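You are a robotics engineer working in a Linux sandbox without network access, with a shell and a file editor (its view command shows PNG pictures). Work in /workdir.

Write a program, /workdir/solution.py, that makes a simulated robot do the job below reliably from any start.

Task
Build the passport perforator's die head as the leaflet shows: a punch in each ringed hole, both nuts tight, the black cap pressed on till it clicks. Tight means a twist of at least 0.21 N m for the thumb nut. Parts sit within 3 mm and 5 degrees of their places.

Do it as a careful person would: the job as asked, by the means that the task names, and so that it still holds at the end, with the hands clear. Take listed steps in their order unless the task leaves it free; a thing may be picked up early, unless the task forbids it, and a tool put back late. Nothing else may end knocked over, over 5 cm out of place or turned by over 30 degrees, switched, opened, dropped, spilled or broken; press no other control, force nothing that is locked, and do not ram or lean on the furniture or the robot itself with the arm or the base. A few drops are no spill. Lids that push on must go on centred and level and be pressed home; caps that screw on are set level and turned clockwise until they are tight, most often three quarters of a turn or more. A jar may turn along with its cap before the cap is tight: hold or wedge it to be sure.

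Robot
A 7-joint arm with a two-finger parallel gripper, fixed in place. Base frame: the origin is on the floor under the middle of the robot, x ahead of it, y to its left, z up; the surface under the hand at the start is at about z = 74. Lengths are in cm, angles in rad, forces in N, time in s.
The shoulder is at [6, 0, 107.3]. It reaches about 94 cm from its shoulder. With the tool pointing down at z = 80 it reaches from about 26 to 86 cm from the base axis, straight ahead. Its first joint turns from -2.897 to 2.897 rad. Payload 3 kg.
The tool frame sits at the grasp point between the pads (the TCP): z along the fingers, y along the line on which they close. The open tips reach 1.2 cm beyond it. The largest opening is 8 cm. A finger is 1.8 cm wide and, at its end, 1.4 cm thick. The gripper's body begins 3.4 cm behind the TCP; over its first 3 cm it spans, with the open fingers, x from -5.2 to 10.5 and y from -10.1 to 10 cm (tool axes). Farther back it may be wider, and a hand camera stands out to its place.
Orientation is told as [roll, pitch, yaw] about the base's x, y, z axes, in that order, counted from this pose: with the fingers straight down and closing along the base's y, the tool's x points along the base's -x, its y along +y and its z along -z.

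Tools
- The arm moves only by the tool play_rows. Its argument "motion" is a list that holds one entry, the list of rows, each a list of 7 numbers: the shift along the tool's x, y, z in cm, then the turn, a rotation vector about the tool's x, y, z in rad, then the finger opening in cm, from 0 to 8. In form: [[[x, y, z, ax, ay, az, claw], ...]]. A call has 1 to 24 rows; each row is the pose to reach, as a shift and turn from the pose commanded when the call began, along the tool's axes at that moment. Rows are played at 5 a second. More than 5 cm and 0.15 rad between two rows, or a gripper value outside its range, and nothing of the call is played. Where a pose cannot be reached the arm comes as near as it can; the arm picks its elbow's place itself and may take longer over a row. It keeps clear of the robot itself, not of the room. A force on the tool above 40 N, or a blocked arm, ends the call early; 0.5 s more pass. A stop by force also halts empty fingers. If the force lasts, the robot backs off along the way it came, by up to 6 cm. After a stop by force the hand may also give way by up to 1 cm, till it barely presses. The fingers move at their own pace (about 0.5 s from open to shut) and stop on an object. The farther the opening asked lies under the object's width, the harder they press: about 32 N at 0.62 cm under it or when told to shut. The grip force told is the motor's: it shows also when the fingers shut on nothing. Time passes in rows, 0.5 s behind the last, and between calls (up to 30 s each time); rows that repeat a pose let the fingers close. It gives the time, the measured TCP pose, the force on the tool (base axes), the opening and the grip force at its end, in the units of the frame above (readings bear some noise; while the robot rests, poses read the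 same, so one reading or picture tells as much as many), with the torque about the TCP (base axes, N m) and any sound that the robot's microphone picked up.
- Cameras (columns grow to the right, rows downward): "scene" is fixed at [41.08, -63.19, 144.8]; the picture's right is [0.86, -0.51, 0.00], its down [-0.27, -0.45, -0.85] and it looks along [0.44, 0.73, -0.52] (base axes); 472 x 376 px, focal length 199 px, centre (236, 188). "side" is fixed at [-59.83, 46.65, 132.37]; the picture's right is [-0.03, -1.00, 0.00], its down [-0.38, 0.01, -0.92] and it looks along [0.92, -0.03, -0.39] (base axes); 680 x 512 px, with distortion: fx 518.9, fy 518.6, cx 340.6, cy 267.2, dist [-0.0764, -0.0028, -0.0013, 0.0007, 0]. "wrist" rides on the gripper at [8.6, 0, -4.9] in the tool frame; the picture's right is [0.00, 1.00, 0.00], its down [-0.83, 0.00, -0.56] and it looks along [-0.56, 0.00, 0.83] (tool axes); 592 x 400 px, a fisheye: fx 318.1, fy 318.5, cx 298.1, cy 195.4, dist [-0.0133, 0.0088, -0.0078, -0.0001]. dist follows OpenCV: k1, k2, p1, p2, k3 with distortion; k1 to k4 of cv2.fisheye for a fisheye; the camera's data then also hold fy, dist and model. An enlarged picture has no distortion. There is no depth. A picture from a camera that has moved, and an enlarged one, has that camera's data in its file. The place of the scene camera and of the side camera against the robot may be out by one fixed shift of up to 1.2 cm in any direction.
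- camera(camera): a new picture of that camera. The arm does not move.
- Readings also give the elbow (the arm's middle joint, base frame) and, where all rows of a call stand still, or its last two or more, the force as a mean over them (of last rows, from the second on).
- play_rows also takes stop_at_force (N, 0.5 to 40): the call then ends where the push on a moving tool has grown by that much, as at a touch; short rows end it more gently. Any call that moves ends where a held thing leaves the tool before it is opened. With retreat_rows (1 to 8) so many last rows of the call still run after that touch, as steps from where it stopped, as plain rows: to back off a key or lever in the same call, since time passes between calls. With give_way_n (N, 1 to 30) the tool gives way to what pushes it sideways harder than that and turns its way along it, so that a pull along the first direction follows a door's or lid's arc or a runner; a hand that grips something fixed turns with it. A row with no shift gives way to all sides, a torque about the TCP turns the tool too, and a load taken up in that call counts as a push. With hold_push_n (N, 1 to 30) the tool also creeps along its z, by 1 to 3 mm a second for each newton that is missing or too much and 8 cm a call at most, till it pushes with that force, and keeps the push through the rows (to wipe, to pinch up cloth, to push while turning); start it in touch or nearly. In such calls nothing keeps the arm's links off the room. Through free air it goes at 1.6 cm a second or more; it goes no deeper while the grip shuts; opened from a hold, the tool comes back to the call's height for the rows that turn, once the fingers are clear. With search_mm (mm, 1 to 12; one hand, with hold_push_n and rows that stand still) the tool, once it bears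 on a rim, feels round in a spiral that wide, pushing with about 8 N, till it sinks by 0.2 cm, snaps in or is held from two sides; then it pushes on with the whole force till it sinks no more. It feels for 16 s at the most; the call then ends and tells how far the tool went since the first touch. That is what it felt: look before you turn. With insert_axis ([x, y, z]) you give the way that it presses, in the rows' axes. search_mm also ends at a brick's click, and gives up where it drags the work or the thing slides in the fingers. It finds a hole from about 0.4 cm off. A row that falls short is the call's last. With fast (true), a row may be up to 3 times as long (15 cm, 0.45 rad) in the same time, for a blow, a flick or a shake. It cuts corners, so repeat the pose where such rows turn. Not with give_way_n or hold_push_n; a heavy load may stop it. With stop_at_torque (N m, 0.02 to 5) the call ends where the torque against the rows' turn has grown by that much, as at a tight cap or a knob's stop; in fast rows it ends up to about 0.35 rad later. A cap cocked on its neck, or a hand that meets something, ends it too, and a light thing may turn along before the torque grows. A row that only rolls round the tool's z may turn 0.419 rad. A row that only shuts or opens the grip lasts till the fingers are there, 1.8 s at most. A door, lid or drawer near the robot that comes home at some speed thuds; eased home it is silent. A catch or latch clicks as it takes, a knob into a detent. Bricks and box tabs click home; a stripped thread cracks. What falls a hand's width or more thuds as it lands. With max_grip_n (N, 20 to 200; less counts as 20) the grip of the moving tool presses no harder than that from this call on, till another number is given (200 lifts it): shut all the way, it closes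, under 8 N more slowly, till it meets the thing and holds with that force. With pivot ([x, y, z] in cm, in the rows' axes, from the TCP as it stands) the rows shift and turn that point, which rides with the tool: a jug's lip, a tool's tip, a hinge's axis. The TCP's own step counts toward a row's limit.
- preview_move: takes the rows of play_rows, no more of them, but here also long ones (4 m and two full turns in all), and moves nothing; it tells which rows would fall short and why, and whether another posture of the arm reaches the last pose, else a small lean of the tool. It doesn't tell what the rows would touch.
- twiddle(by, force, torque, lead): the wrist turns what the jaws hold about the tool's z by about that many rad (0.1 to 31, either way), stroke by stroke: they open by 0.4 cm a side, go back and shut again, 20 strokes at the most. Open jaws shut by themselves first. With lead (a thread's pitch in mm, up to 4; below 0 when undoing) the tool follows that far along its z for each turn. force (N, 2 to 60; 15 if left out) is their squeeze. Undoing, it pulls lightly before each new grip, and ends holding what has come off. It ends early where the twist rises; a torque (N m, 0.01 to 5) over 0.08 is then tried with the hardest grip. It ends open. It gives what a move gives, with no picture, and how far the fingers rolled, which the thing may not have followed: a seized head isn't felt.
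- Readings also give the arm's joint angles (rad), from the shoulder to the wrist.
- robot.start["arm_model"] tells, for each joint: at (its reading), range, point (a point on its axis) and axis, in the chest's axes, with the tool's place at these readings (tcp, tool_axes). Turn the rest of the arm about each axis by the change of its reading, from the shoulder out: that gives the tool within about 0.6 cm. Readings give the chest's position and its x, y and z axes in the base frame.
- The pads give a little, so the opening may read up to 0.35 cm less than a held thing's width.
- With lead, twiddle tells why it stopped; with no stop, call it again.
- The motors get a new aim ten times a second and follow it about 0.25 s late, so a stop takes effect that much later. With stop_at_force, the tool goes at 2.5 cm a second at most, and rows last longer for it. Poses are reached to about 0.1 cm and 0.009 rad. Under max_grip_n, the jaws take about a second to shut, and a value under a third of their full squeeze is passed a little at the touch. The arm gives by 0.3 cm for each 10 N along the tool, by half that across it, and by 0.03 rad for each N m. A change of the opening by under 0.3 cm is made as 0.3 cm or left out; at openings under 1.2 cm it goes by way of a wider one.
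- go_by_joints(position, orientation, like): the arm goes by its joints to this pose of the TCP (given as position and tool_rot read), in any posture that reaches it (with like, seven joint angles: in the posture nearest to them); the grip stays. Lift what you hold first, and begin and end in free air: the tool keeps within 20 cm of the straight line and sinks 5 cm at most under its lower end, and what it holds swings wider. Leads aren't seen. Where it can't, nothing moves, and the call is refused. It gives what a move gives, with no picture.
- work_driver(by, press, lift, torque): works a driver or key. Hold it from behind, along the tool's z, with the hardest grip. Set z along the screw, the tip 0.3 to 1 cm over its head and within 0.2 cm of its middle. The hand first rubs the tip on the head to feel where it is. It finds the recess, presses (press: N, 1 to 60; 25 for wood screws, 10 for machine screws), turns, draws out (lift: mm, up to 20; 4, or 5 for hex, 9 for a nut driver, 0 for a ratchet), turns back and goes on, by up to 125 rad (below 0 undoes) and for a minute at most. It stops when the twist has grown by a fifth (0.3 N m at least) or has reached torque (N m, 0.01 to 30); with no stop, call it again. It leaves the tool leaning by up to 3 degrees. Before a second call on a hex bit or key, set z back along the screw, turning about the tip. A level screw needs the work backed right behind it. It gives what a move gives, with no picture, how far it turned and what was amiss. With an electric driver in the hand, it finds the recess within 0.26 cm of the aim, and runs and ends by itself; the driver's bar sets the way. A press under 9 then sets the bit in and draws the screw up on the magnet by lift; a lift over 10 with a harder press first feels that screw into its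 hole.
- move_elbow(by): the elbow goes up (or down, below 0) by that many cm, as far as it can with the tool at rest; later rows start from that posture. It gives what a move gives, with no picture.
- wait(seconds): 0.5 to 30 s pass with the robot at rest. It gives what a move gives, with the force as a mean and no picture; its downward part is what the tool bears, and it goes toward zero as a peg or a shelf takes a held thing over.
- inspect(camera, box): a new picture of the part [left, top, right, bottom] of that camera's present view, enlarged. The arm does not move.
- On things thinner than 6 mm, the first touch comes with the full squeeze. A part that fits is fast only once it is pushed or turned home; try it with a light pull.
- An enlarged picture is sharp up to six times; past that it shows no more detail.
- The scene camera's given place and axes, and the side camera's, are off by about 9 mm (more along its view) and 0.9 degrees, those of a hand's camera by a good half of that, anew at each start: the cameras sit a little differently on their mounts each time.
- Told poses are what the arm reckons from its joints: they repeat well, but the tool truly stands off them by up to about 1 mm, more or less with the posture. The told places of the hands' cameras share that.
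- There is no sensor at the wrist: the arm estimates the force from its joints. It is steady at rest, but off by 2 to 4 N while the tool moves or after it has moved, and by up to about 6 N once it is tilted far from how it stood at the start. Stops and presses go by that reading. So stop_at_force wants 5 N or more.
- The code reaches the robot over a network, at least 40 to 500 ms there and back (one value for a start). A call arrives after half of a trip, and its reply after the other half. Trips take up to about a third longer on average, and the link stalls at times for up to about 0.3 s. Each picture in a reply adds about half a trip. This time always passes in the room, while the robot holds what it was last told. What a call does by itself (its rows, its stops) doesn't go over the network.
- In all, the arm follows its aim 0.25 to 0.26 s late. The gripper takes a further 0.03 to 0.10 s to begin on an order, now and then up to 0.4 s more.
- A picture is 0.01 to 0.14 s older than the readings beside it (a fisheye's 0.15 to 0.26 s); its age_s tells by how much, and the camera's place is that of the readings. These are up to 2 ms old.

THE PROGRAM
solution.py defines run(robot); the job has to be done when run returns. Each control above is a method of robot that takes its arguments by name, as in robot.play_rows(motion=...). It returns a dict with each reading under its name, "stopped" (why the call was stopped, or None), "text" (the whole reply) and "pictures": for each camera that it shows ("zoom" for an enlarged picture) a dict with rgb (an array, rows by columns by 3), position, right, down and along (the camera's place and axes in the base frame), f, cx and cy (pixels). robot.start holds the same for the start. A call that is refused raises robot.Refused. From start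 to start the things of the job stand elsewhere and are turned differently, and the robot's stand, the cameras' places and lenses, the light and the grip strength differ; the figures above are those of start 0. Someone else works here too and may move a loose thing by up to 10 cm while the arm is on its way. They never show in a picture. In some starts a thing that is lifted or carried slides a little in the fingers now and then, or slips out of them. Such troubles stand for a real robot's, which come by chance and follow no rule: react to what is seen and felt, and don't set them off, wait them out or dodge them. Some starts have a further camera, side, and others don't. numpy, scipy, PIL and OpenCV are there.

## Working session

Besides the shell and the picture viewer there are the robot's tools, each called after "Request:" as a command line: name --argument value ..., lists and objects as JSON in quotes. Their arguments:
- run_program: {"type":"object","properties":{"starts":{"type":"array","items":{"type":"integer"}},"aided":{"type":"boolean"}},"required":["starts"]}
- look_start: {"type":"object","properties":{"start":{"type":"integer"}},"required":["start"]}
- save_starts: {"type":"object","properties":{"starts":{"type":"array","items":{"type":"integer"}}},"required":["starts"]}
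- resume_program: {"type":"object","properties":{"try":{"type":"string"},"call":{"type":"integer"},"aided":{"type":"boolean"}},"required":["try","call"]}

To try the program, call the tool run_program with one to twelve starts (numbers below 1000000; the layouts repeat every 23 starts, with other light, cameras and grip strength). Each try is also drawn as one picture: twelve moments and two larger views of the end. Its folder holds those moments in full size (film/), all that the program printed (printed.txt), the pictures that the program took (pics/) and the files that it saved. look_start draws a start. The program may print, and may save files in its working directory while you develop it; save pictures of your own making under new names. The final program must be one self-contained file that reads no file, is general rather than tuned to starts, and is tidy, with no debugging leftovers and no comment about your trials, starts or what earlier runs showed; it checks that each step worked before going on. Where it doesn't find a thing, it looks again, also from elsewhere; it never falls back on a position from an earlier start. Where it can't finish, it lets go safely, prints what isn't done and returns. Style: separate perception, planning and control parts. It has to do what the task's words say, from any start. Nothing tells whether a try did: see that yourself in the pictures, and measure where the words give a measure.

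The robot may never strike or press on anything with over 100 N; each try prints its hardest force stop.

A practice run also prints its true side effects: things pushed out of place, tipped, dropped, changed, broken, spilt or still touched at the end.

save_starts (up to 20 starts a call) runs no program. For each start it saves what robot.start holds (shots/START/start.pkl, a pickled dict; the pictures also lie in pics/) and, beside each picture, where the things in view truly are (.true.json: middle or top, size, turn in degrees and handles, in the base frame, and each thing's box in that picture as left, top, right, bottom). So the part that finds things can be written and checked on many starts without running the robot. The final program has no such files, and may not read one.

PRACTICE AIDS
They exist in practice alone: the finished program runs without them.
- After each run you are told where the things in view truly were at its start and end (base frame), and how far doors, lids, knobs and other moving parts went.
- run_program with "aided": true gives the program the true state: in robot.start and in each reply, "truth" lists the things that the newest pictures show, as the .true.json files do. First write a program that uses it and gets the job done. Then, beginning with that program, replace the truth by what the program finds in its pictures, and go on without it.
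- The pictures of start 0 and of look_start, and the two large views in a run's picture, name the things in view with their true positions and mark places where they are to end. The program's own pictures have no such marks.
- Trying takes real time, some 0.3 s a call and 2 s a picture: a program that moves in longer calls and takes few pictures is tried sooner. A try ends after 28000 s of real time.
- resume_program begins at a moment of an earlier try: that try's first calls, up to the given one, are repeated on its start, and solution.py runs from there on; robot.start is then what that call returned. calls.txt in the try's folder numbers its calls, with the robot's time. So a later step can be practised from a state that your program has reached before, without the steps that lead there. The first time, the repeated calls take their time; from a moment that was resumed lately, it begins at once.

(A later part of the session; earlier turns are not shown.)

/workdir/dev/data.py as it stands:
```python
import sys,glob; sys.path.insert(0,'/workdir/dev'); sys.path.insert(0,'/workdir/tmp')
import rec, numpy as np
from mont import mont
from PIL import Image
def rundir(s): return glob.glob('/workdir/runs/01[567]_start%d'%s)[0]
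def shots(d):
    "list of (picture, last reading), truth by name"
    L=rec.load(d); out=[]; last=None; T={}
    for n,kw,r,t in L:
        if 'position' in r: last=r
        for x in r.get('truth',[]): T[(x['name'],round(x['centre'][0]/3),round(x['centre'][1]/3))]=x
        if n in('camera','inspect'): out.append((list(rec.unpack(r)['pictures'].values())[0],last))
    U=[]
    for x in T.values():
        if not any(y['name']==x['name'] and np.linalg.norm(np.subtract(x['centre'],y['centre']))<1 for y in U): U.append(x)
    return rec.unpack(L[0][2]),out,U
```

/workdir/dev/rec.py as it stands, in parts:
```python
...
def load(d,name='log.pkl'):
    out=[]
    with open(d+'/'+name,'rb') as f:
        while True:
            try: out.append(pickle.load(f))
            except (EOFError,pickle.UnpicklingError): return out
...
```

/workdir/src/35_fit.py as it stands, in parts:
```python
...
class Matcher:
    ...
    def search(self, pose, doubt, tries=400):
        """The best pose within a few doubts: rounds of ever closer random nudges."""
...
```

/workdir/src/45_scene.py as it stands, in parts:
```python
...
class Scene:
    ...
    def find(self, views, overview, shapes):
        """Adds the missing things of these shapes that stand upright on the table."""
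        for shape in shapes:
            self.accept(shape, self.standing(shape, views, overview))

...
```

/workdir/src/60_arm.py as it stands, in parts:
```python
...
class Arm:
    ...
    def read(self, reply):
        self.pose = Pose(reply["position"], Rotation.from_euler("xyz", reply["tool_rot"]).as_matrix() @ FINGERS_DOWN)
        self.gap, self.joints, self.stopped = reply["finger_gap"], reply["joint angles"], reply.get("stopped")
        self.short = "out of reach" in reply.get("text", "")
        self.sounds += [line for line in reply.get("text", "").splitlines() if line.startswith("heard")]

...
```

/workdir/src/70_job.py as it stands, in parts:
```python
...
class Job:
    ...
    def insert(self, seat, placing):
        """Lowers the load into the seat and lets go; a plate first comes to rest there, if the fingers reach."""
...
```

```bash
cd /workdir && export OMP_NUM_THREADS=1 OPENBLAS_NUM_THREADS=1; cat > tmp/w1.py <<'E'
import sys,glob,re,os
sys.path.insert(0,'/workdir/dev')
import rec, numpy as np
for d in sorted(glob.glob('/workdir/runs/03[3-9]_*')):
    if not os.path.exists(d+'/trace.txt'): continue
    L=open(d+'/trace.txt').read().splitlines()
    for i,l in enumerate(L):
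        if '> take' in l and ('plate' in l or 'holder' in l):
            s=re.sub(' +',' ',l)
            m=re.search(r'take (.*)@\[([^\]]*)\]\S* w(\S+) \[([^\]]*)\]/\[([^\]]*)\]',s)
            p=np.array(m[2].split(),float); t=np.array(m[4].split(),float)
            g=next((re.sub(' +',' ',x) for x in L[i:i+30] if ' = ' in x and 'grip' in x),'')
            f=next((re.sub(' +',' ',x) for x in L[i:i+6] if 'fingers' in x),'')
            if 'backing' in l: print(os.path.basename(d),s.split()[0],m[1],'w',m[3],'off %.2f dz %.2f'%(np.linalg.norm((p-t)[:2]),t[2]-p[2]),m[5],f.split()[-1],g[g.find('grip'):])
E
python tmp/w1.py; python - <<'E'
import sys; sys.path.insert(0,'/workdir/dev')
import rec
L=rec.load('/workdir/runs/039_start1')
for i in range(321,331):
    r=L[i][2]
    if 'finger_force' in r: print(i,L[i][0],r['finger_force'],r['finger_gap'],r['wrist_torque'],r['ft_force'])
E
```

```text
033_start13 261 backing plate w 1.6 off 0.28 dz 2.34 -1.77 0.27 0.01 1.54 grip [-0.31 0. 2.3 ]/[ 2.32 0.18 -0.2 ]
033_start34 252 backing plate w 1.6 off 0.25 dz 2.12 2.3 0.12 0.  1.56 grip [0.03 0.01 2.16]/[ 0.96 0. -0.01]
033_start36 284 backing plate w 1.6 off 0.25 dz 2.34 -1.58 0.25 -0.  1.51 grip [-0.35 0.02 2.37]/[ 2.52 0.21 -0.15]
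033_start43 269 backing plate w 1.6 off 0.01 dz 2.13 1.7 0.01 0.01 1.56 grip [ 0.05 -0. 2.15]/[-0.75 0. -0. ]
034_start13 278 backing plate w 1.6 off 0.27 dz 2.35 -1.3 0.26 0.02 1.54 grip [-0.29 -0.02 2.28]/[ 2.79 0.24 -0.09]
034_start13 295 backing plate w 1.6 off 0.01 dz 2.13 1.32 0.01 0.  1.57 grip [3.73 0.02 2.09]/[ 0.01 -0.15 -0. ]
034_start13 306 backing plate w 5.6 off 4.01 dz 1.56 2.66 0.15 0.  5.56 grip [3.73 0.02 2.09]/[ 0.01 -0.15 -0. ]
034_start13 324 backing plate w 1.6 off 0.02 dz 2.13  2.89 0. -0.01 1.57 grip [-0.02 0.01 2.12]/[ 0.71 0. -0. ]
034_start13 335 backing plate w 1.6 off 0.02 dz 2.13 -2.91 0.01 -0.01 1.57 grip [-0.02 0.01 2.12]/[ 0.71 0. -0. ]
034_start13 351 backing plate w 1.6 off 0.03 dz 2.13  2.98 0.01 -0.01 1.57 grip [ 0.01 -0.01 2.09]/[ 0.47 -0.01 0.01]
034_start13 362 backing plate w 1.6 off 0.01 dz 2.13  3.14 0. -0.01 1.57 grip [ 0.01 -0.01 2.09]/[ 0.47 -0.01 0.01]
034_start13 381 backing plate w 1.6 off 0.02 dz 2.13  2.9 0.01 -0.01 1.57 grip [3.26 0. 1.89]/[ 0. -0.15 -0. ]
034_start13 392 backing plate w 5.6 off 3.50 dz 1.46  2.66 0.15 -0.  5.56 grip [3.26 0. 1.89]/[ 0. -0.15 -0. ]
034_start13 408 backing plate w 1.6 off 0.03 dz 2.13  2.81 0. -0.01 1.57 grip [0. 0. 2.14]/[0.55 0. 0. ]
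034_start13 419 backing plate w 1.6 off 0.03 dz 2.13 -3.07 0.01 -0.01 1.54 grip [0. 0. 2.14]/[0.55 0. 0. ]
034_start13 437 backing plate w 1.6 off 0.03 dz 2.13 -3.02 0.01 -0.01 1.57 grip [-0. -0. 2.04]/[ 0.55 -0. 0.01]
034_start13 448 backing plate w 1.6 off 0.03 dz 2.13 -3.08 0.01 -0.01 1.57 grip [-0. -0. 2.04]/[ 0.55 -0. 0.01]
034_start13 465 backing plate w 1.6 off 0.02 dz 2.13  2.9 0.01 -0.01 1.54 grip [ 3.48 -0.01 1.45]/[-0. -0.01 -0. ]
034_start13 476 backing plate w 5.6 off 3.50 dz 1.44 2.66 0. 0.  5.56 grip [ 3.48 -0.01 1.45]/[-0. -0.01 -0. ]
034_start13 492 backing plate w 1.6 off 0.02 dz 2.13  3.02 0.01 -0.01 1.57 grip [0.01 0. 2.14]/[0.57 0. 0. ]
034_start13 503 backing plate w 1.6 off 0.03 dz 2.13 -3.04 0.01 -0.01 1.54 grip [0.01 0. 2.14]/[0.57 0. 0. ]
034_start13 521 backing plate w 1.6 off 0.04 dz 2.13  3.08 0.01 -0.01 1.57 grip [-0.05 0.02 2.15]/[ 0.68 0. -0. ]
034_start13 533 backing plate w 1.6 off 0.03 dz 2.13 -2.94 0.01 -0.01 1.57 grip [-0.05 0.02 2.15]/[ 0.68 0. -0. ]
034_start13 552 backing plate w 1.6 off 0.04 dz 2.13 -3.14 0.02 -0.02 1.57 grip [3.27 0.01 2. ]/[ 0.01 -0.15 0. ]
034_start13 563 backing plate w 5.6 off 3.50 dz 1.57 2.66 0.15 0.  5.56 grip [3.27 0.01 2. ]/[ 0.01 -0.15 0. ]
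034_start13 580 backing plate w 1.6 off 0.08 dz 2.12  3.05 0.04 -0.  1.57 grip [-0.02 -0. 2.08]/[ 0.57 -0. 0. ]
034_start13 591 backing plate w 1.6 off 0.02 dz 2.13 -3.06 0.01 -0.01 1.57 grip [-0.02 -0. 2.08]/[ 0.57 -0. 0. ]
034_start13 607 backing plate w 1.6 off 0.02 dz 2.13  2.91 0.01 -0.  1.57 grip [-0.01 0.01 2.15]/[ 0.64 -0. -0. ]
034_start13 618 backing plate w 1.6 off 0.01 dz 2.13 -2.98 0. -0.01 1.57 grip [-0.01 0.01 2.15]/[ 0.64 -0. -0. ]
034_start13 637 backing plate w 1.6 off 0.03 dz 2.13  2.93 0.01 -0.01 1.57 grip [ 3.28 -0.01 2.09]/[-0. -0.16 0. ]
034_start13 648 backing plate w 5.6 off 3.50 dz 1.55 2.66 0.15 0.  5.56 grip [ 3.28 -0.01 2.09]/[-0. -0.16 0. ]
034_start13 665 backing plate w 1.6 off 0.02 dz 2.13  2.97 0.01 -0.01 1.57 grip [-0. 0. 2.08]/[0.5 0. 0.01]
034_start13 676 backing plate w 1.6 off 0.02 dz 2.13 -3.11 0. -0.01 1.57 grip [-0. 0. 2.08]/[0.5 0. 0.01]
034_start13 694 backing plate w 1.6 off 0.09 dz 2.13 2.89 0.04 0.01 1.54 grip [-0.09 0. 2.18]/[ 0.55 -0. 0.01]
034_start13 705 backing plate w 1.6 off 0.01 dz 2.13 -3.06 0. -0.01 1.54 grip [-0.09 0. 2.18]/[ 0.55 -0. 0.01]
034_start34 420 backing plate w 1.6 off 0.25 dz 2.12  2.29 0.12 -0.  1.56 grip [0. 0.01 2.11]/[ 0.96 -0. -0.01]
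034_start34 437 backing plate w 1.6 off 0.04 dz 2.13  0.48 0.02 -0.  1.56 
034_start34 475 backing plate w 5.6 off 1.50 dz 1.44  2.56 -0. 0.  5.57 grip [-1.49 -0. 1.34]/[ 0. 0. -0.]
034_start34 491 backing plate w 1.6 off 0.01 dz 2.13 1.49 0.01 0.01 1.56 grip [ 0.04 -0. 2.1 ]/[-1.06 -0. 0.01]
034_start34 502 backing plate w 1.6 off 0.01 dz 2.13 1.51 0. 0.  1.56 grip [ 0.04 -0. 2.1 ]/[-1.06 -0. 0.01]
034_start34 520 backing plate w 1.6 off 0.02 dz 2.13 1.48 0.01 0.01 1.56 
034_start34 533 backing plate w 1.6 off 0.00 dz 2.13 1.43 0. 0.  1.56 grip [ 0.04 -0. 2.1 ]/[-1.22 0. 0.01]
034_start34 550 backing plate w 1.6 off 0.01 dz 2.13 1.29 0.01 0.01 1.56 grip [ 0.04 -0. 2.1 ]/[-1.22 0. 0.01]
034_start34 567 backing plate w 1.6 off 0.01 dz 2.13 1.29 0.01 0.  1.56 
034_start34 627 backing plate w 5.6 off 4.51 dz 1.71 -0.62 0.76 -0.02 5.57 
034_start34 652 backing plate w 5.6 off 0.00 dz 1.33  1.8 -0. -0.  5.57 
034_start36 260 backing plate w 1.6 off 0.25 dz 2.35 -1.77 0.25 0.  1.54 grip [-0.36 0.01 2.33]/[ 2.33 0.18 -0.18]
034_start36 282 backing plate w 1.6 off 0.01 dz 2.13 1.5 0. 0.  1.56 grip [4.46 0.01 1.49]/[ 0. -0.03 -0. ]
034_start36 293 backing plate w 5.6 off 4.51 dz 1.42 2.66 0. 0.  5.57 grip [4.46 0.01 1.49]/[ 0. -0.03 -0. ]
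034_start36 311 backing plate w 1.6 off 0.02 dz 2.13  2.82 -0. 0.01 1.56 grip [-0.03 -0.01 2.21]/[-2.4 0. -0.01]
034_start36 323 backing plate w 1.6 off 0.01 dz 2.13 0.25 0. 0.01 1.54 grip [-0.03 -0.01 2.21]/[-2.4 0. -0.01]
034_start36 341 backing plate w 1.6 off 0.05 dz 2.13  0.06 0.02 -0.01 1.56 grip [0.03 0.01 2.13]/[-2.14 0. 0. ]
034_start36 352 backing plate w 1.6 off 0.04 dz 2.13  0.51 0.02 -0.  1.56 grip [0.03 0.01 2.13]/[-2.14 0. 0. ]
034_start36 371 backing plate w 1.6 off 0.03 dz 2.13  0.3 0.02 -0.  1.56 grip [3.3 0.01 2.02]/[ 0. -0.15 -0.01]
034_start36 382 backing plate w 5.6 off 3.50 dz 1.56  2.66 0.15 -0.  5.57 grip [3.3 0.01 2.02]/[ 0. -0.15 -0.01]
034_start36 401 backing plate w 1.6 off 0.01 dz 2.13 2.99 0.01 0.  1.54 grip [-0. 0.03 2.17]/[ 0.74 0. -0.01]
034_start36 412 backing plate w 1.6 off 0.04 dz 2.13 -2.89 0.01 -0.01 1.56 grip [-0. 0.03 2.17]/[ 0.74 0. -0.01]
034_start36 430 backing plate w 1.6 off 0.03 dz 2.13 -2.89 0.01 -0.  1.56 grip [ 0.03 -0. 2.11]/[-1.99 0.01 0.01]
034_start36 442 backing plate w 1.6 off 0.03 dz 2.13  0.67 0.01 -0.  1.56 grip [ 0.03 -0. 2.11]/[-1.99 0.01 0.01]
034_start36 459 backing plate w 1.6 off 0.02 dz 2.13 0.48 0.01 0.  1.54 grip [4.47 0.01 1.45]/[ 0. -0.02 0. ]
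034_start36 470 backing plate w 5.6 off 4.51 dz 1.42 2.66 0. 0.01 5.57 grip [4.47 0.01 1.45]/[ 0. -0.02 0. ]
034_start36 490 backing plate w 1.6 off 0.02 dz 2.13  2.86 0.01 -0.01 1.56 grip [-0.07 -0.01 2.16]/[-2.44 0. -0.01]
034_start36 502 backing plate w 1.6 off 0.01 dz 2.13 0.21 0.01 0.  1.56 grip [-0.07 -0.01 2.16]/[-2.44 0. -0.01]
034_start36 518 backing plate w 1.6 off 0.09 dz 2.13 -0.19 0.04 -0.  1.56 grip [-0.04 -0.01 2.16]/[-2.52 0. -0.02]
034_start36 529 backing plate w 1.6 off 0.02 dz 2.13 0.14 0. 0.01 1.56 grip [-0.04 -0.01 2.16]/[-2.52 0. -0.02]
034_start36 548 backing plate w 1.6 off 0.06 dz 2.13  0.12 0.02 -0.01 1.56 grip [3.66 0.01 2.14]/[ 0. -0.16 -0. ]
034_start36 559 backing plate w 5.6 off 4.00 dz 1.56 2.66 0.15 0.  5.57 grip [3.66 0.01 2.14]/[ 0. -0.16 -0. ]
034_start36 575 backing plate w 1.6 off 0.08 dz 2.12 2.92 0.04 0.01 1.56 grip [0.01 0.01 2.05]/[-1.13 0. 0.01]
034_start36 589 backing plate w 1.6 off 0.01 dz 2.13 1.52 0. 0.  1.56 grip [0.01 0.01 2.05]/[-1.13 0. 0.01]
034_start36 605 backing plate w 1.6 off 0.02 dz 2.13 1.28 0.01 0.  1.56 grip [-0.05 0.01 2.07]/[-1.06 0. 0.01]
034_start36 616 backing plate w 1.6 off 0.02 dz 2.13 1.6 0. 0.01 1.56 grip [-0.05 0.01 2.07]/[-1.06 0. 0.01]
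034_start36 635 backing plate w 1.6 off 0.01 dz 2.13 1.44 0.01 0.01 1.56 grip [3.75 0.01 2.11]/[ 0. -0.16 -0. ]
034_start36 646 backing plate w 5.6 off 4.00 dz 1.55 2.66 0.15 0.  5.57 grip [3.75 0.01 2.11]/[ 0. -0.16 -0. ]
034_start36 664 backing plate w 1.6 off 0.04 dz 2.13 -3.13 0.01 -0.01 1.56 grip [-0.02 0.03 2.14]/[ 0.73 0. -0.01]
034_start36 675 backing plate w 1.6 off 0.04 dz 2.13 -2.9 0.01 -0.01 1.56 grip [-0.02 0.03 2.14]/[ 0.73 0. -0.01]
034_start36 691 backing plate w 1.6 off 0.07 dz 2.13  3.03 -0.02 -0.03 1.56 grip [0. 0.01 2.14]/[ 0.49 -0. 0. ]
034_start36 702 backing plate w 1.6 off 0.01 dz 2.13 -3.14 0. -0.01 1.56 grip [0. 0.01 2.14]/[ 0.49 -0. 0. ]
034_start43 261 backing plate w 1.6 off 0.02 dz 2.13  0.48 0.01 -0.  1.56 grip [0.02 0.01 2.08]/[-1.96 0. 0.01]
034_start43 276 backing plate w 1.6 off 0.02 dz 2.13  0.66 0.01 -0.  1.56 
034_start43 297 backing plate w 5.6 off 0.00 dz 1.33  2.38 0. -0.  5.57 grip [ 0.01 -0.01 1.25]/[ 0. -0. 0.]
034_start43 313 backing plate w 1.6 off 0.04 dz 2.13  2.72 0.02 -0.01 1.54 
034_start43 331 backing plate w 1.6 off 0.03 dz 2.13  0.35 0.02 -0.  1.56 grip [-0.02 0.02 2.14]/[-2.03 0. 0.01]
034_start43 348 backing plate w 1.6 off 0.03 dz 2.13  0.69 0.01 -0.  1.56 grip [0.01 0.01 2.14]/[-1.8 0. 0. ]
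034_start43 359 backing plate w 1.6 off 0.02 dz 2.13 0.57 0.01 0.  1.56 grip [0.01 0.01 2.14]/[-1.8 0. 0. ]
034_start43 376 backing plate w 1.6 off 0.02 dz 2.13 0.84 0.01 0.  1.56 
034_start43 393 backing plate w 1.6 off 0.03 dz 2.13 -2.44 0.01 -0.  1.56 
034_start43 404 backing plate w 1.6 off 0.02 dz 2.13 -2.85 0.01 -0.  1.56 
034_start43 421 backing plate w 1.6 off 0.01 dz 2.13 0.48 0.01 0.  1.56 grip [0. 0. 2.08]/[-1.93 0. -0. ]
034_start43 437 backing plate w 1.6 off 0.03 dz 2.13 0.56 0.01 0.  1.56 grip [-0.01 0.01 2.08]/[-1.83 0. 0. ]
034_start43 448 backing plate w 1.6 off 0.01 dz 2.13  0.55 0.01 -0.  1.56 grip [-0.01 0.01 2.08]/[-1.83 0. 0. ]
034_start43 466 backing plate w 1.6 off 0.02 dz 2.13  0.63 0.01 -0.  1.56 grip [-0.03 -0. 1.41]/[ 3.14 0. -0. ]
034_start43 478 backing plate w 5.6 off 0.01 dz 1.44 -0.77 -0. 0.01 5.57 grip [-0.03 -0. 1.41]/[ 3.14 0. -0. ]
034_start43 496 backing plate w 1.6 off 0.04 dz 2.13 -0.43 0.02 -0.02 1.54 grip [-0.01 0. 2.21]/[-2.95 0. -0. ]
034_start43 507 backing plate w 1.6 off 0.01 dz 2.13 -0.56 -0. -0.  1.54 grip [-0.01 0. 2.21]/[-2.95 0. -0. ]
034_start43 523 backing plate w 1.6 off 0.01 dz 2.13 -0.58 -0. -0.  1.54 grip [ 0.05 -0. 2.46]/[-3.03 -0. -0. ]
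034_start43 534 backing plate w 1.6 off 0.02 dz 2.13 -0.67 -0. 0.01 1.56 grip [ 0.05 -0. 2.46]/[-3.03 -0. -0. ]
034_start43 551 backing plate w 1.6 off 0.00 dz 2.13 -0.64 -0. -0.  1.56 grip [-0. -0. 1.33]/[-3.14 0. -0.01]
034_start43 562 backing plate w 5.6 off 0.01 dz 1.33 -0.76 -0. 0.01 5.57 grip [-0. -0. 1.33]/[-3.14 0. -0.01]
034_start43 582 backing plate w 1.6 off 0.04 dz 2.13 -0.75 0.02 0.02 1.54 
034_start43 600 backing plate w 1.6 off 0.02 dz 2.13 -2.49 0.01 -0.  1.56 grip [-0.01 -0. 2.14]/[ 1.15 -0. -0.01]
034_start43 616 backing plate w 1.6 off 0.02 dz 2.13 -2.49 0.01 -0.  1.56 grip [0. 0. 2.16]/[ 0.96 -0. -0.01]
034_start43 627 backing plate w 1.6 off 0.01 dz 2.13 -2.95 0.01 -0.01 1.56 grip [0. 0. 2.16]/[ 0.96 -0. -0.01]
034_start43 646 backing plate w 1.6 off 0.03 dz 2.13 -2.78 0.01 -0.  1.54 grip [-0.03 -0.01 1.3 ]/[ 0. -0. -0.]
034_start43 658 backing plate w 5.6 off 0.00 dz 1.33  2.38 -0. -0.  5.57 grip [-0.03 -0.01 1.3 ]/[ 0. -0. -0.]
034_start43 674 backing plate w 1.6 off 0.01 dz 2.13 2.41 0. 0.  1.56 grip [-0.03 -0. 2.13]/[-0.01 -0. -0. ]
034_start43 685 backing plate w 1.6 off 0.01 dz 2.13  2.38 -0. -0.  1.56 grip [-0.03 -0. 2.13]/[-0.01 -0. -0. ]
034_start43 701 backing plate w 1.6 off 0.04 dz 2.13 2.45 0. 0.02 1.56 grip [-0.03 -0.02 2.12]/[ 0.07 -0. 0.01]
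034_start43 712 backing plate w 1.6 off 0.01 dz 2.13 2.45 0. 0.01 1.56 grip [-0.03 -0.02 2.12]/[ 0.07 -0. 0.01]
034_start9 315 backing plate w 1.6 off 0.01 dz 2.13 -2.03 0. 0.01 1.57 grip [-0.04 0. 2.11]/[ 1.9 -0. -0. ]
034_start9 338 backing plate w 1.6 off 0.02 dz 2.13 -2.09 0.01 0.01 1.57 
034_start9 350 backing plate w 5.6 off 1.50 dz 1.43 2.53 0. 0.  5.58 
035_start11 396 backing plate w 5.6 off 0.16 dz 1.44  1.33 0.06 -0.09 5.55 grip [0.01 0. 1.43]/[-0. -0. -0.01]
035_start13 305 backing plate w 5.6 off 0.01 dz 1.54  2.19 -0.29 -0.  5.56 grip [ 0.53 -0.01 1.27]/[-0. 0.3 -0.01]
035_start14 350 backing plate w 1.6 off 0.08 dz 2.47 -3.04 0.49 -0.02 1.54 grip [-1.03 0.01 2.17]/[ 2.73 0.5 -0.21]
035_start20 278 backing plate w 1.6 off 0.01 dz 2.13 1.7 0.01 0.01 1.56 grip [-0.01 -0.01 2.14]/[-0.74 0. 0. ]
035_start32 325 backing plate w 5.6 off 4.50 dz 1.44  2.36 0. -0.  5.55 grip [4.45 0. 1.59]/[ 0. -0.04 -0. ]
035_start34 325 backing plate w 5.6 off 0.16 dz 1.43  1.33 0.06 -0.09 5.57 grip [-0.02 0.01 1.42]/[-0. 0.01 -0.01]
035_start43 313 backing plate w 1.6 off 0.02 dz 2.13 1.63 0.01 0.  1.56 grip [ 0.03 -0.01 2.09]/[-0.82 0. 0. ]
036_start50 267 backing plate w 5.6 off 0.00 dz 1.33 2.29 0. 0.  5.57 grip [-0.07 0. 1.32]/[ 0. -0.01 0. ]
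036_start51 266 backing plate w 1.6 off 0.24 dz 2.12 0.37 0.06 0.1  1.55 grip [ 0.03 -0.01 2.16]/[-2. 0.01 0. ]
036_start52 1069 backing plate w 5.6 off 2.48 dz 1.69 -2.18 0.27 -0.2  5.56 
036_start52 1089 backing plate w 5.6 off 0.01 dz 1.33 -0.7 -0. 0.  5.57 grip [0. 0.01 1.33]/[ 3.14 0.01 -0. ]
036_start53 272 backing plate w 5.6 off 1.15 dz 1.21 1.89 0.11 0.  5.56 grip [ 0.99 -0. 1.28]/[ 0. -0. -0.]
036_start54 253 backing plate w 5.6 off 1.66 dz 1.11 2.41 0.14 0.04 5.58 grip [1.55 0. 1.27]/[ 0. -0. 0.]
036_start55 295 backing plate w 5.6 off 4.50 dz 1.33 2.36 0. 0.  5.57 grip [ 4.48 -0.01 1.42]/[-0. -0.03 -0. ]
036_start56 256 backing plate w 1.6 off 0.08 dz 2.37 -2.41 0.11 0.01 1.54 grip [-0.18 -0.01 2.33]/[ 2.47 0.1 -0.07]
036_start57 244 backing plate w 5.6 off 0.16 dz 1.43  1.33 0.07 -0.09 5.57 grip [ 0.06 -0.02 1.4 ]/[0. 0. 0.]
036_start59 254 backing plate w 5.6 off 0.02 dz 1.54  2.19 -0.29 -0.01 5.57 grip [0.46 0. 1.39]/[ 0. 0.29 -0.01]
039_start1 320 backing plate w 5.6 off 2.00 dz 1.33 2.37 0. 0.  5.58 grip [0.08 0.13 3.66]/[ 0.03 -1.09 -0.1 ]
039_start5 272 backing plate w 1.6 off 0.25 dz 2.12 0.34 0.06 0.1  1.53 grip [-0.02 -0.01 2.23]/[-2.03 0. 0.01]
039_start8 276 backing plate w 5.6 off 1.66 dz 1.12 -0.74 -0.14 -0.04 5.57 grip [-1.47 0.02 1.25]/[3.14 0. 0. ]
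321 play_rows 0.0 6.6 [-0.04, -0.11, -0.05] [-0.1, 1.2, 1.0]
322 play_rows 0.1 6.6 [0.01, 0.01, 0.06] [0.7, 0.4, 1.0]
323 play_rows 21.0 5.58 [0.06, -0.16, 0.02] [-0.3, 0.3, 0.9]
324 play_rows 21.2 5.58 [0.08, -0.05, 0.0] [-0.5, 0.9, -5.3]
325 play_rows 21.0 5.6 [-0.01, -0.05, -0.06] [-0.2, 1.5, -4.2]
327 play_rows 20.6 5.6 [-0.05, 0.13, -0.27] [0.6, 2.6, -4.8]
330 play_rows 20.8 5.6 [0.07, 0.11, -0.23] [0.3, 1.5, -4.5]
```

```bash
cd /workdir && export OMP_NUM_THREADS=1 OPENBLAS_NUM_THREADS=1; cat dev/rec.py | head -40; cat > tmp/w1.py <<'E'
import sys,glob,re,os
sys.path.insert(0,'/workdir/dev')
import rec, numpy as np
for d in sorted(glob.glob('/workdir/runs/03[569]_*')):
    if not os.path.exists(d+'/trace.txt') or not os.path.exists(d+'/log.pkl'): continue
    L=open(d+'/trace.txt').read().splitlines(); G=None; out=[]
    for i,l in enumerate(L):
        if '> take' in l and ('plate' in l or 'holder' in l):
            s=re.sub(' +',' ',l)
            m=re.search(r'take (.*)@\[([^\]]*)\]\S* w(\S+) \[([^\]]*)\]/\[([^\]]*)\]',s)
            if m[3]!='5.6': continue
            p=np.array(m[2].split(),float); t=np.array(m[4].split(),float)
            f=next((re.sub(' +',' ',x) for x in L[i:i+6] if 'fingers' in x),'')
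            ld=[re.sub(' +',' ',x) for x in L[i:i+16] if ' load ' in x][:3]
            if not ld or not f: continue
            b=max(ld,key=lambda x:float(re.search(r'(-?\d\.\d\d) d',x)[1])); rot=np.array(re.findall(r'\[([^\]]*)\]',b)[1].split(),float)
            G=G or rec.load(d); n=int(f.split()[0]); r=G[n][2]; r2=G[n+1][2]
            out.append('%s off %.1f F %.0f W %.1f piv %.2f'%(m[1][:3],np.linalg.norm((p-t)[:2]),r['finger_force'],r['ft_force'][2]-r2['ft_force'][2],np.linalg.norm(rot)))
    print(os.path.basename(d)[:3]+'_'+d.split('start')[1],' | '.join(out))
E
python tmp/w1.py
```

```text
"dev only: records every call of a try (log.pkl, one pickle after the other)"
import pickle, time, cv2, numpy as np
def pack(r):
    r=dict(r); pics={}
    for k,p in (r.get('pictures') or {}).items():
        p=dict(p); p['rgb']=cv2.imencode('.png',np.ascontiguousarray(p['rgb']),[cv2.IMWRITE_PNG_COMPRESSION,1])[1]; pics[k]=p
    r['pictures']=pics; return r
def unpack(r):
    r=dict(r); r['pictures']={k:dict(p,rgb=cv2.imdecode(p['rgb'],1)) for k,p in r.get('pictures',{}).items()}; return r
def load(d,name='log.pkl'):
    out=[]
    with open(d+'/'+name,'rb') as f:
        while True:
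            try: out.append(pickle.load(f))
            except (EOFError,pickle.UnpicklingError): return out
class Rec:
    def __init__(s,robot):
        s._r=robot; s.start=robot.start; s.Refused=robot.Refused; s._f=open('log.pkl','wb'); s.truth=robot.start.get('truth'); s.n=0; s.time=0; s._put('start',{},robot.start)
    def _put(s,n,kw,r): pickle.dump((n,kw,pack(r),time.time()),s._f); s._f.flush()
    def __getattr__(s,n):
        f=getattr(s._r,n)
        def call(**kw):
            s.n+=1
            try: r=f(**kw)
            except s.Refused as e: s._put(n,kw,{'refused':str(e)}); raise
            s._put(n,kw,r); s.time=r.get('time',s.time); s.truth=r.get('truth',s.truth); return r
        return call
035_11 die off 1.0 F 44 W 4.8 piv 0.00 | pun off 0.0 F 44 W 1.2 piv 0.00 | bac off 0.2 F 44 W 6.4 piv 0.01
035_13 die off 1.5 F 37 W 4.5 piv 0.01 | pun off 0.0 F 37 W 3.7 piv 0.00 | bac off 0.0 F 37 W 4.8 piv 0.01
035_14 die off 2.1 F 38 W 6.3 piv 0.00 | pun off 0.0 F 38 W 3.5 piv 0.00
035_20 die off 2.0 F 26 W 7.4 piv 0.00 | pun off 0.0 F 26 W 3.5 piv 0.00
035_32 die off 1.3 F 43 W 4.0 piv 0.01 | die off 1.0 F 43 W 4.7 piv 0.00 | pun off 1.0 F 43 W 7.3 piv 0.00 | bac off 4.5 F 43 W 5.6 piv 0.04
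035_34 die off 1.0 F 30 W 3.5 piv 0.00 | pun off 0.0 F 30 W 2.7 piv 0.00 | bac off 0.2 F 30 W 5.2 piv 0.01
035_36 die off 2.0 F 43 W 3.8 piv 0.01 | pun off 2.5 F 44 W 0.6 piv 0.00
035_43 die off 2.0 F 40 W 4.0 piv 0.01 | pun off 0.0 F 39 W 6.5 piv 0.00
035_9 
036_50 die off 1.0 F 37 W 4.0 piv 0.00 | pun off 0.5 F 37 W 2.9 piv 0.00 | bac off 0.0 F 38 W 5.9 piv 0.00
036_51 die off 1.0 F 43 W 6.9 piv 0.06 | pun off 2.0 F 43 W 0.7 piv 0.01
036_54 die off 1.0 F 25 W 5.8 piv 0.01 | pun off 0.0 F 25 W 2.9 piv 0.00 | bac off 1.7 F 25 W 4.5 piv 0.00
036_55 die off 1.3 F 27 W 6.1 piv 0.03 | die off 1.0 F 27 W 3.1 piv 0.00 | pun off 1.0 F 27 W 3.0 piv 0.00 | bac off 4.5 F 27 W 4.5 piv 0.04
036_56 die off 3.0 F 34 W 6.3 piv 0.04 | pun off 0.0 F 34 W 1.7 piv 0.00
036_58 die off 2.4 F 36 W 8.1 piv 0.00 | pun off 0.0 F 36 W 4.1 piv 0.01
036_59 die off 1.5 F 41 W 4.0 piv 0.04 | pun off 2.0 F 41 W 3.1 piv 0.00 | bac off 0.0 F 41 W 6.0 piv 0.01
039_1 die off 0.3 F 21 W 4.3 piv 0.01 | pun off 3.5 F 21 W 5.4 piv 0.24 | bac off 2.0 F 21 W 6.2 piv 0.44
039_12 die off 2.4 F 41 W 7.9 piv 0.00 | pun off 0.0 F 41 W 3.1 piv 0.00
039_17 die off 1.1 F 23 W 2.5 piv 0.00 | pun off 0.0 F 23 W 3.2 piv 0.01
039_18 die off 1.5 F 24 W 4.4 piv 0.00 | pun off 0.0 F 24 W 2.3 piv 0.00
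039_20 die off 2.0 F 26 W 7.2 piv 0.00 | pun off 0.0 F 26 W 3.3 piv 0.00
039_3 die off 0.7 F 44 W 7.1 piv 0.00
039_36 die off 1.0 F 43 W 5.2 piv 0.00 | pun off 2.0 F 43 W 2.3 piv 0.00
039_5 die off 1.0 F 41 W 5.3 piv 0.00 | pun off 2.0 F 40 W 4.5 piv 0.00
039_6 die off 1.5 F 45 W 5.9 piv 0.01 | pun off 2.0 F 45 W 3.4 piv 0.00
039_8 die off 0.6 F 44 W 5.2 piv 0.00 | pun off 0.0 F 44 W 4.6 piv 0.00 | bac off 1.7 F 44 W 4.0 piv 0.01
```

```bash
cd /workdir && cat tmp/p1.py; cat dev/lib.py | head -60; cat tmp/p7.py; cat dev/corpus.py
```

```text
"nominal plan of all steps on the saved scenes"
import sys; sys.path.insert(0,'/workdir/dev')
from lib import *
class Tab:
    def __init__(s,K): s.h=ConvexHull(np.vstack([t.cloud()[:,:2] for t in K])).equations
    def inset(s,p): return -(p[:,:2]@s.h[:,:2].T+s.h[:,2]).max()
only=[a for a in sys.argv[1:] if not a.isdigit()]
for s in [int(a) for a in sys.argv[1:] if a.isdigit()]:
    st,V,T,m,K=scene(s); k=Kinematics(st); fixed=[]; here=k.from_polar(60,k.bearing(K[0].pose.p),104,-3,.4); out=[]; t0=time.time()
    for seat in SEATS:
        base=next(t for t in K if t.shape is seat.base); parts=sorted([t for t in K if t.shape is seat.shape and t not in fixed],key=lambda p:-k.polar(p.pose)[0])
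        if seat.shape is CAP:
            for t in fixed:
                if t.shape is NUT: t.pose=t.pose.raised(-.75)
        th=parts[0]
        if not only or seat.shape.name[:3] in only:
            t1=time.time()
            for th in parts:
                P=Planner(k,[t for t in K if t is not th],here)
                g,c=P.grasp(th,lambda L:P.placing(L,alike(seat.pose(base),seat.shape,12),seat.entry,seat.drop)[1])
                if g: break
            if g is None: out.append('%s:NOGRASP'%seat.shape.name)
            else:
                raw=g.tool.inverse()@th.pose; L=Load(th,raw,g.width); r1=P.route(g.tool.raised(6),g.width+1); P.start=g.tool.raised(6)
                pl,c2=P.placing(L,alike(seat.pose(base),seat.shape),seat.entry,seat.drop); here=(pl.goal@L.grip.inverse()).raised(seat.entry+1.6); r2=P.route(here,g.width,L)
                if only or c>4 or not r1 or not r2 or raw.angle(L.grip)>.05 or th.pose.tilt>.05 or time.time()-t1>8: out.append('%s c%.1f tilt%.2f sq%.2f p%.2f d%.2f %.0fs%s%s'%(seat.shape.name,c,th.pose.tilt,raw.angle(squeezed(raw,th.shape)),hand_angles(here.R)[1],pl.drop,time.time()-t1,'' if r1 else ' NOROUTE1','' if r2 else ' NOROUTE2'))
        th.pose=seat.pose(base); fixed.append(th)
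    print(s,'%.0fs'%(time.time()-t0),*out,sep=' | ',flush=True)
"dev: the program's modules plus helpers"
import sys,glob,time,pickle; sys.path.insert(0,'/workdir/dev')
from data import *
for _f in sorted(glob.glob('/workdir/src/[1-9]*.py')): exec(compile(open(_f).read(),_f,'exec'))
np.set_printoptions(precision=3,suppress=True,linewidth=200)
def toolpose(r): return Pose(r['position'],Rotation.from_euler('xyz',r['tool_rot']).as_matrix()@FINGERS_DOWN)
def survey(s,cal=True):
    st,S,T=shots(rundir(s)); m=Mount(toolpose(st),st['pictures']['wrist']); V=[View(p,toolpose(r),r['finger_gap'],m) for p,r in S]; spots=None
    if cal:
        f='/workdir/tmp/cal%d.pkl'%s
        try: p,R,spots=pickle.load(open(f,'rb')); m.pose=Pose(p,R)
        except FileNotFoundError: spots=calibrate(m,V[:24]); pickle.dump((m.pose.p,m.pose.R,spots),open(f,'wb'))
    return st,V,T,m,spots
NAME={'die shoe':SHOE,'die plate':DIE_PLATE,'punch holder':HOLDER,'backing plate':BACKING_PLATE,'die punch':PUNCH,'urethane spring':SPRING,'thumb nut':NUT,'strike cap':CAP,'punch block':BLOCK,'die plate rest':REST}
def err(t,T):
    mid=t.pose(UP*(4.5 if t.shape is SHOE else t.shape.height/2)); c=[mid-x['centre'] for x in T if NAME.get(x['name']) is t.shape]
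    return min(c,key=np.linalg.norm) if c else None
def dump_things(L): return [(t.shape.name,t.pose.p,t.pose.R) for t in L]
def load_things(L):
    S={s.name:s for s in list(NAME.values())+[LEAFLET]}; return [Thing(S[n],Pose(p,R)) for n,p,R in L]
def scene(s):
    st,V,T,m,spots=survey(s); L,p,R,b=pickle.load(open('/workdir/tmp/scene%d.pkl'%s,'rb')); m.pose=Pose(p,R); m.balance=b
    return st,V,T,m,load_things(L)
def draw(view,things,scale=2,box=None,col=(255,0,255)):
    im=cv2.resize(view.rgb,None,fx=scale,fy=scale,interpolation=cv2.INTER_CUBIC)
    for t in things:
        S=Sighting(view,t.shape,t.pose,[o for o in things if o is not t])
        for u in (S.pixels+.5)*scale-.5: cv2.circle(im,(int(u[0]*16),int(u[1]*16)),12,col,-1,cv2.LINE_AA,4)
    if box is not None:
        c,h=box; u=((view.pixels(np.array(c,float))+.5)*scale).astype(int); h=int(h*scale); im=cv2.copyMakeBorder(im,h,h,h,h,cv2.BORDER_CONSTANT)[max(0,u[1]):u[1]+2*h,max(0,u[0]):u[0]+2*h]
    return Image.fromarray(im)
def best_view(V,c):
    c=np.array(c,float); return min((v for v in V if v.lens.covers(v.pixels(c),60) and v.shows(c[None])[0]),key=lambda v:np.linalg.norm(v.camera.p-c))
"plans for the fallen parts after revise states: RUN:n (the state after call n)"
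import sys; sys.path.insert(0,'/workdir/dev')
from corpus import *
for a in sys.argv[1:]:
    run,n=a.split(':'); S=next(s for s in rec.load('/workdir/runs/'+run,'states.pkl') if s['n']>=int(n) and s['kind']=='revise'); sc,V,T,m=rebuild(run,S); sc.revise(V,S['centre'],S['radius']); k=Kinematics(log(run)[0][2]); aim=Pose(*S['aim'])
    for th in [t for t in sc.things if t not in sc.seated and t.shape.paint and t.pose.tilt>.3]:
        t0=time.time(); P=Planner(k,sc.others(th),aim); spots=list(itertools.islice(P.free_spots(th.shape,sc.table,th.middle),0,40,8))
        g,c=P.grasp(th,lambda L:next((3*r for r,*_ in P.stowings(L,spots[:1])),np.inf),(),True); sh=sc.stack()[0].pose
        o=g and 'w%.1f rough%d c%.1f yaw%.2f p%.2f part in tool %s'%(g.width,g.rough,c,wrap(hand_yaw(g.tool.R)-sh.yaw),hand_angles(g.tool.R)[1],g.tool.inverse()(th.middle).round(1))
        if not g and not th.shape.round: w=P.dragging(th,sc.table); o=w and 'drag %s %s shift %s'%(sh.inverse()(w[0].p),np.round(hand_angles(w[0].R),2),sh.R.T@w[1])
        print(a,th.shape.name,sh.inverse()(th.middle).round(1),(sh.R.T@th.pose.R[:,2]).round(1),'->',o,'%.0fs'%(time.time()-t0),flush=True)
"revise states of earlier tries as offline cases"
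from lib import *
_L={}
def log(run):
    if run not in _L: _L.clear(); _L[run]=rec.load('/workdir/runs/'+run)
    return _L[run]
def states(run,kind='revise'): return [s for s in rec.load('/workdir/runs/'+run,'states.pkl') if s['kind']==kind]
def rebuild(run,S):
    L=log(run); m=Mount(toolpose(L[0][2]),rec.unpack(L[1][2])['pictures']['wrist']); m.pose=Pose(*S['mount'][:2]); m.balance=S['mount'][2]
    sc=Scene(); sc.things=load_things(S['things']); sc.seated=[sc.things[i] for i in S['seated']]; sc.table=TableTop.__new__(TableTop); vars(sc.table).update(S['table'])
    if 'cloud' not in S['table']:
        g=np.stack(np.meshgrid(*[np.arange(a,b,.4) for a,b in zip(sc.table.low,sc.table.high)]),-1).reshape(-1,2); g=g[(g@sc.table.outline[:,:2].T+sc.table.outline[:,2]).max(1)<0]; g=np.vstack([g[ConvexHull(g).vertices],g[::11]]); sc.table.cloud=np.c_[g,np.full(len(g),TABLE)]
    load=None
    if S['load']: t,p,R,w=S['load']; load=Load(load_things([t])[0],Pose(p,R),w); sc.held=[load.thing]
    V=[]; T=[]
    for c in S.get('views',[]):
        last=[r for n,kw,r,t in L[:c] if 'position' in r][-1]; V.append(View(list(rec.unpack(L[c][2])['pictures'].values())[0],toolpose(last),last['finger_gap'],m,load))
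        for x in L[c][2].get('truth') or []:
            if not any(y['name']==x['name'] and np.linalg.norm(np.subtract(y['centre'],x['centre']))<.3 for y in T): T.append(x)
    return sc,V,T,m
def unknown(sc,T):
    "true things that the scene doesn't have"
    return [x for x in T if x['name'] in NAME and NAME[x['name']] is not SHOE and not any(np.linalg.norm(t.middle-x['centre'])<.6 for t in sc.all(NAME[x['name']]))]
```

```bash
cd /workdir && cat src/10_geometry.py src/35_fit.py
```

```text
import copy
import itertools
from collections import Counter
from dataclasses import dataclass
from functools import partial

import cv2
import numpy as np
from scipy.linalg import block_diag
from scipy.ndimage import gaussian_filter1d, maximum_filter
from scipy.optimize import least_squares
from scipy.spatial import ConvexHull, cKDTree
from scipy.spatial.transform import Rotation

# =====================================================================================
# Geometry (cm, rad)
# =====================================================================================

UP = np.array([0.0, 0.0, 1.0])
FINGERS_DOWN = np.diag([-1.0, 1.0, -1.0])


def turn(vector):
    """The rotation matrix of a rotation vector."""
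    return cv2.Rodrigues(np.asarray(vector, float))[0]


def turn_vector(matrix):
    return Rotation.from_matrix(matrix).as_rotvec()


def unit(vectors):
    return vectors / (np.linalg.norm(vectors, axis=-1, keepdims=True) + 1e-12)


def wrap(angle, middle=0.0, period=2 * np.pi):
    return (angle - middle + period / 2) % period - period / 2 + middle


class Pose:
    """A rigid transform; calling it maps points."""

    def __init__(self, p=(0, 0, 0), R=None):
        self.p = np.array(p, float)
        self.R = np.eye(3) if R is None else np.array(R, float)

    @classmethod
    def of(cls, vector):
        """From a shift and a rotation vector."""
        return cls(vector[:3], turn(vector[3:6]))

    @classmethod
    def level(cls, x, y, z, yaw=0.0):
        return cls((x, y, z), turn(yaw * UP))

    def __matmul__(self, other):
        return Pose(self(other.p), self.R @ other.R)

    def __call__(self, points):
        return np.asarray(points) @ self.R.T + self.p

    def inverse(self):
        return Pose(-self.R.T @ self.p, self.R.T)

    def squared(self):
        """With the rounding errors taken out of its axes."""
        return Pose(self.p, Rotation.from_matrix(self.R).as_matrix())

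    def shifted(self, shift):
        return Pose(self.p + shift, self.R)

    def raised(self, height):
        return self.shifted(height * UP)

    def nudged(self, vector):
        """Shifted and turned about its own origin, along the parent frame's axes."""
        return Pose(self.p + vector[:3], turn(vector[3:6]) @ self.R)

    def toward(self, other, share):
        step = np.r_[other.p - self.p, turn_vector(other.R @ self.R.T)]
        return self.nudged(step * share)

    def distance(self, other):
        return np.linalg.norm(self.p - other.p)

    def angle(self, other):
        return np.arccos(np.clip((np.trace(self.R.T @ other.R) - 1) / 2, -1, 1))

    @property
    def yaw(self):
        return np.arctan2(self.R[1, 0], self.R[0, 0])

    @property
    def tilt(self):
        return np.arccos(np.clip(self.R[2, 2], -1, 1))


def hand_axes(yaw, pitch=0.0, roll=0.0):
    """Tool axes; at yaw 0 the camera is on the -x side, and a pitch above 0 lifts it."""
    return turn(yaw * UP) @ turn((roll, pitch, 0)) @ FINGERS_DOWN


def hand_yaw(axes):
    return np.arctan2(-axes[1, 0] - axes[0, 1], axes[1, 1] - axes[0, 0])


def hand_angles(axes):
    """Yaw, pitch and roll of tool axes: the inverse of hand_axes."""
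    yaw = hand_yaw(axes)
    roll, pitch, _ = turn_vector(turn(-yaw * UP) @ axes @ FINGERS_DOWN)
    return yaw, pitch, roll
def edge_field(rgb):
    """For each pixel, how clearly an edge runs there: the doubled angle's cosine and sine."""
    smooth = cv2.GaussianBlur(rgb.astype(np.float32), (0, 0), 0.7)
    dx, dy = (cv2.Sobel(smooth, -1, *order, scale=1 / 8) for order in ((1, 0), (0, 1)))
    total = np.ones((1, 3), np.float32)
    xx, yy, xy = (cv2.transform(product, total) for product in (dx * dx, dy * dy, dx * dy))
    level = 2 * cv2.GaussianBlur(xx + yy, (0, 0), 2.0) + 12.0
    return cv2.merge([(xx - yy) / level, 2 * xy / level])


def sample(image, pixels, method=cv2.INTER_LINEAR):
    """The image's values at a table of pixels."""
    return cv2.remap(image, pixels.astype(np.float32), None, method)


class Sighting:
    """A thing's edges as one view would show them, less what the hand and other things hide."""

    def __init__(self, view, shape, pose, others):
        self.view, self.shape, self.pose = view, shape, pose
        self.others = [other for other in others if other.pose.distance(pose) < other.shape.radius + shape.radius + 12]
        eye = view.camera.p
        points, ways = shape.outline(pose.inverse()(eye))
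        world = pose(points)
        seen = self.shows(world)
        self.share = seen.mean()
        self.points = points[seen]
        self.pixels = view.pixels(world[seen])
        self.along = unit(view.pixels(pose(self.points + 0.01 * ways[seen])) - self.pixels)
        self.across = np.c_[-self.along[:, 1], self.along[:, 0]]
        self.scale = view.lens.focal[0] / np.linalg.norm(pose(UP * shape.height / 2) - eye)

    def shows(self, points):
        hidden = [other.hides(points, self.view.camera.p) for other in self.others]
        return self.view.shows(points) & ~np.any(hidden, axis=0)

    def colours(self, points):
        """The picture's colours at those of the points that show."""
        columns, rows = np.rint(self.view.pixels(points[self.shows(points)])).astype(int).T
        return self.view.rgb[rows, columns] * self.view.mount.balance

    def agreement(self, shifts, turns, blur):
        """For each nudge of the pose, the summed edge response; edges are smeared by blur (cm)."""
        back = self.view.camera.inverse()
        arms = (self.points @ self.pose.R.T) @ (back.R @ turns).transpose(0, 2, 1)
        pixels = self.view.lens.pixels(arms + back(self.pose.p + shifts)[:, None])
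        low = np.clip(self.pixels.min(0) - 4 * blur * self.scale - 12, 0, None).astype(int)
        high = (self.pixels.max(0) + 4 * blur * self.scale + 12).astype(int)
        shrink = max(1, int(blur * self.scale / 1.5))
        crop = self.view.rgb[low[1]:high[1], low[0]:high[0]]
        crop = cv2.resize(crop, None, fx=1 / shrink, fy=1 / shrink, interpolation=cv2.INTER_AREA)
        smear = max(0.5, blur * self.scale / shrink)
        field = cv2.GaussianBlur(edge_field(crop), (0, 0), smear) * np.hypot(1, smear / 0.9)
        found = sample(field, (pixels - low + 0.5) / shrink - 0.5)
        x, y = self.across.T
        return np.minimum(found[..., 0] * (x * x - y * y) + found[..., 1] * (2 * x * y), 1).sum(1)

    def nearest_edges(self, reach):
        """For each point, whether the picture has an edge within reach (cm), and its pixel."""
        span = max(2.5, reach * self.scale)
        steps = np.arange(-np.ceil(span) - 3, np.ceil(span) + 3.1, 0.5)
        across = self.pixels[:, None] + steps[:, None] * self.across[:, None]
        profile = sum(sample(self.view.rgb, across + k * self.along[:, None], cv2.INTER_CUBIC).astype(np.float32)
                      for k in (-1.5, -0.5, 0.5, 1.5)) / 4
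        slope = np.linalg.norm(gaussian_filter1d(profile, 1.9, axis=1, order=1), axis=2) * 2
        before, here, after = slope[:, :-2], slope[:, 1:-1], slope[:, 2:]
        peaks = (here >= before) & (here > after) & (here > 2)
        merit = peaks * np.sqrt(here) * np.exp(-1.4 * (steps[1:-1] / span) ** 2)
        best = np.arange(len(merit)), merit.argmax(1)
        bend = np.minimum(before[best] - 2 * here[best] + after[best], -1e-6)
        offsets = steps[1:-1][best[1]] + 0.25 * (before[best] - after[best]) / bend
        return merit[best] > 0, self.pixels + offsets[:, None] * self.across

    def equations(self, reach):
        """A row for each edge found: how its miss grows with nudges of the thing and the mount, and the miss."""
        found, edges = self.nearest_edges(reach)
        camera = self.view.camera
        local = camera.inverse()(self.pose(self.points))
        moved = np.array([self.view.lens.pixels(local + 1e-3 * axis) for axis in np.eye(3)])
        pull = ((moved - self.pixels) * self.across).sum(2).T / 1e-3
        push = pull @ camera.R.T
        misses = ((self.pixels - edges) * self.across).sum(1)
        rows = np.c_[push, np.cross(self.points @ self.pose.R.T, push), -pull, np.cross(pull, local), misses]
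        return rows[found] / (0.3 + 0.25 * reach * self.scale)


def robust_step(slopes, misses, start):
    """The step that shrinks most misses and keeps start + step small."""
    step = np.zeros(len(start))
    for _ in range(4):
        weights = 0.25 / (1 + (misses + slopes @ step) ** 2)
        weighted = slopes.T * weights
        step = -np.linalg.solve(weighted @ slopes + np.eye(len(start)), weighted @ misses + start)
    return step


class Matcher:
    """Fits a shape to views.

    A doubt is six spreads: shifts and turns along the given axes, about a pivot that lies by
    the given offset from the thing's origin.
    """

    def __init__(self, shape, views, others=(), axes=np.eye(3), pivot=np.zeros(3)):
        self.shape, self.views, self.others = shape, views, others
        self.axes = np.kron(np.eye(2), axes)
        self.axes[:3, 3:] = np.cross(pivot, axes.T).T

    def sightings(self, pose):
        """The best few sightings of the shape in a pose."""
        middle, radius = pose(UP * self.shape.height / 2), self.shape.radius
        near = [view for view in self.views
                if view.lens.covers(view.pixels(middle), -radius * view.lens.focal[0] / view.camera.distance(pose))]
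        found = [Sighting(view, self.shape, pose, self.others) for view in near]
        found = sorted((s for s in found if len(s.points) > 7), key=lambda s: -s.scale * s.share)
        return found[:7]

    def evidence(self, pose):
        """How many outline points the views bear out, and how many they should show."""
        sightings = self.sightings(pose)
        found = sum(s.agreement(np.zeros((1, 3)), np.eye(3)[None], 0.03)[0] for s in sightings)
        return found, sum(len(s.points) for s in sightings) + 5

    def best(self, poses):
        """The pose that accounts for most edges, earlier ones first, and its support, from about 0 to 1."""
        found, expected = np.array([self.evidence(pose) for pose in poses]).T
        k = np.argmax(found - 0.3 * expected - 0.01 * expected.max() * np.arange(len(poses)))
        return poses[k], found[k] / expected[k]

    def paint(self, pose):
        """How much of the thing's body shows in its colour."""
        colours = np.vstack([np.zeros((0, 3))] + [s.colours(pose(self.shape.core)) for s in self.sightings(pose)])
        return self.shape.paint(colours).sum() / (len(colours) + 5) if self.shape.paint else 1.0

    def search(self, pose, doubt, tries=400):
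        """The best pose within a few doubts: rounds of ever closer random nudges."""
        random = np.random.default_rng(0)
        doubt = np.array(doubt, float)
        lever = max(self.shape.radius, self.shape.height / 2)
        size = max(doubt[:3].max(), lever * doubt[3:].max() / 2)
        best, share = np.zeros((1, 6)), 1.0
        while share * size > 0.05:
            centre = pose.nudged(self.axes @ best[0])
            sightings = self.sightings(centre)
            scattered = best[np.arange(tries) % len(best)] + random.normal(size=(tries, 6)) * doubt * share
            nudges = np.clip(np.vstack([best, scattered]), -3 * doubt, 3 * doubt)
            relative = (nudges - best[0]) @ self.axes.T
            turns = Rotation.from_rotvec(relative[:, 3:]).as_matrix()
            blur = 0.45 * share * size + 0.03
            score = sum((s.agreement(relative[:, :3], turns, blur) for s in sightings), np.zeros(len(nudges)))
            best = nudges[np.argsort(-score, kind="stable")[:12]]
            share *= 0.62
        return pose.nudged(self.axes @ best[0])

    def equations(self, pose, reach):
        return np.vstack([np.zeros((0, 13))] + [s.equations(reach) for s in self.sightings(pose)])

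    def refine(self, pose, doubt, reaches=(0.15, 0.08, 0.04), start=None):
        """The pose that lays the outline on the nearest edges; the doubt counts from the given pose."""
        basis = self.axes * np.array(doubt, float)
        nudge = np.zeros(6)
        if start is not None:
            nudge = np.linalg.pinv(basis) @ np.r_[start.p - pose.p, turn_vector(start.R @ pose.R.T)]
        for reach in reaches:
            rows = self.equations(pose.nudged(basis @ nudge), reach)
            nudge += robust_step(rows[:, :6] @ basis, rows[:, 12], nudge)
        return pose.nudged(basis @ nudge)

    def fit(self, pose, doubt):
        """The fitted pose and its support; a standing punch may turn out to be the other way up."""
        poses = [self.refine(pose, doubt, start=start) for start in (pose, self.search(pose, doubt))]
        if self.shape is PUNCH and abs(pose.R[2, 2]) > 0.7:
            poses += [turned_over(fitted, PUNCH) for fitted in poses]
        return self.best(poses)
```

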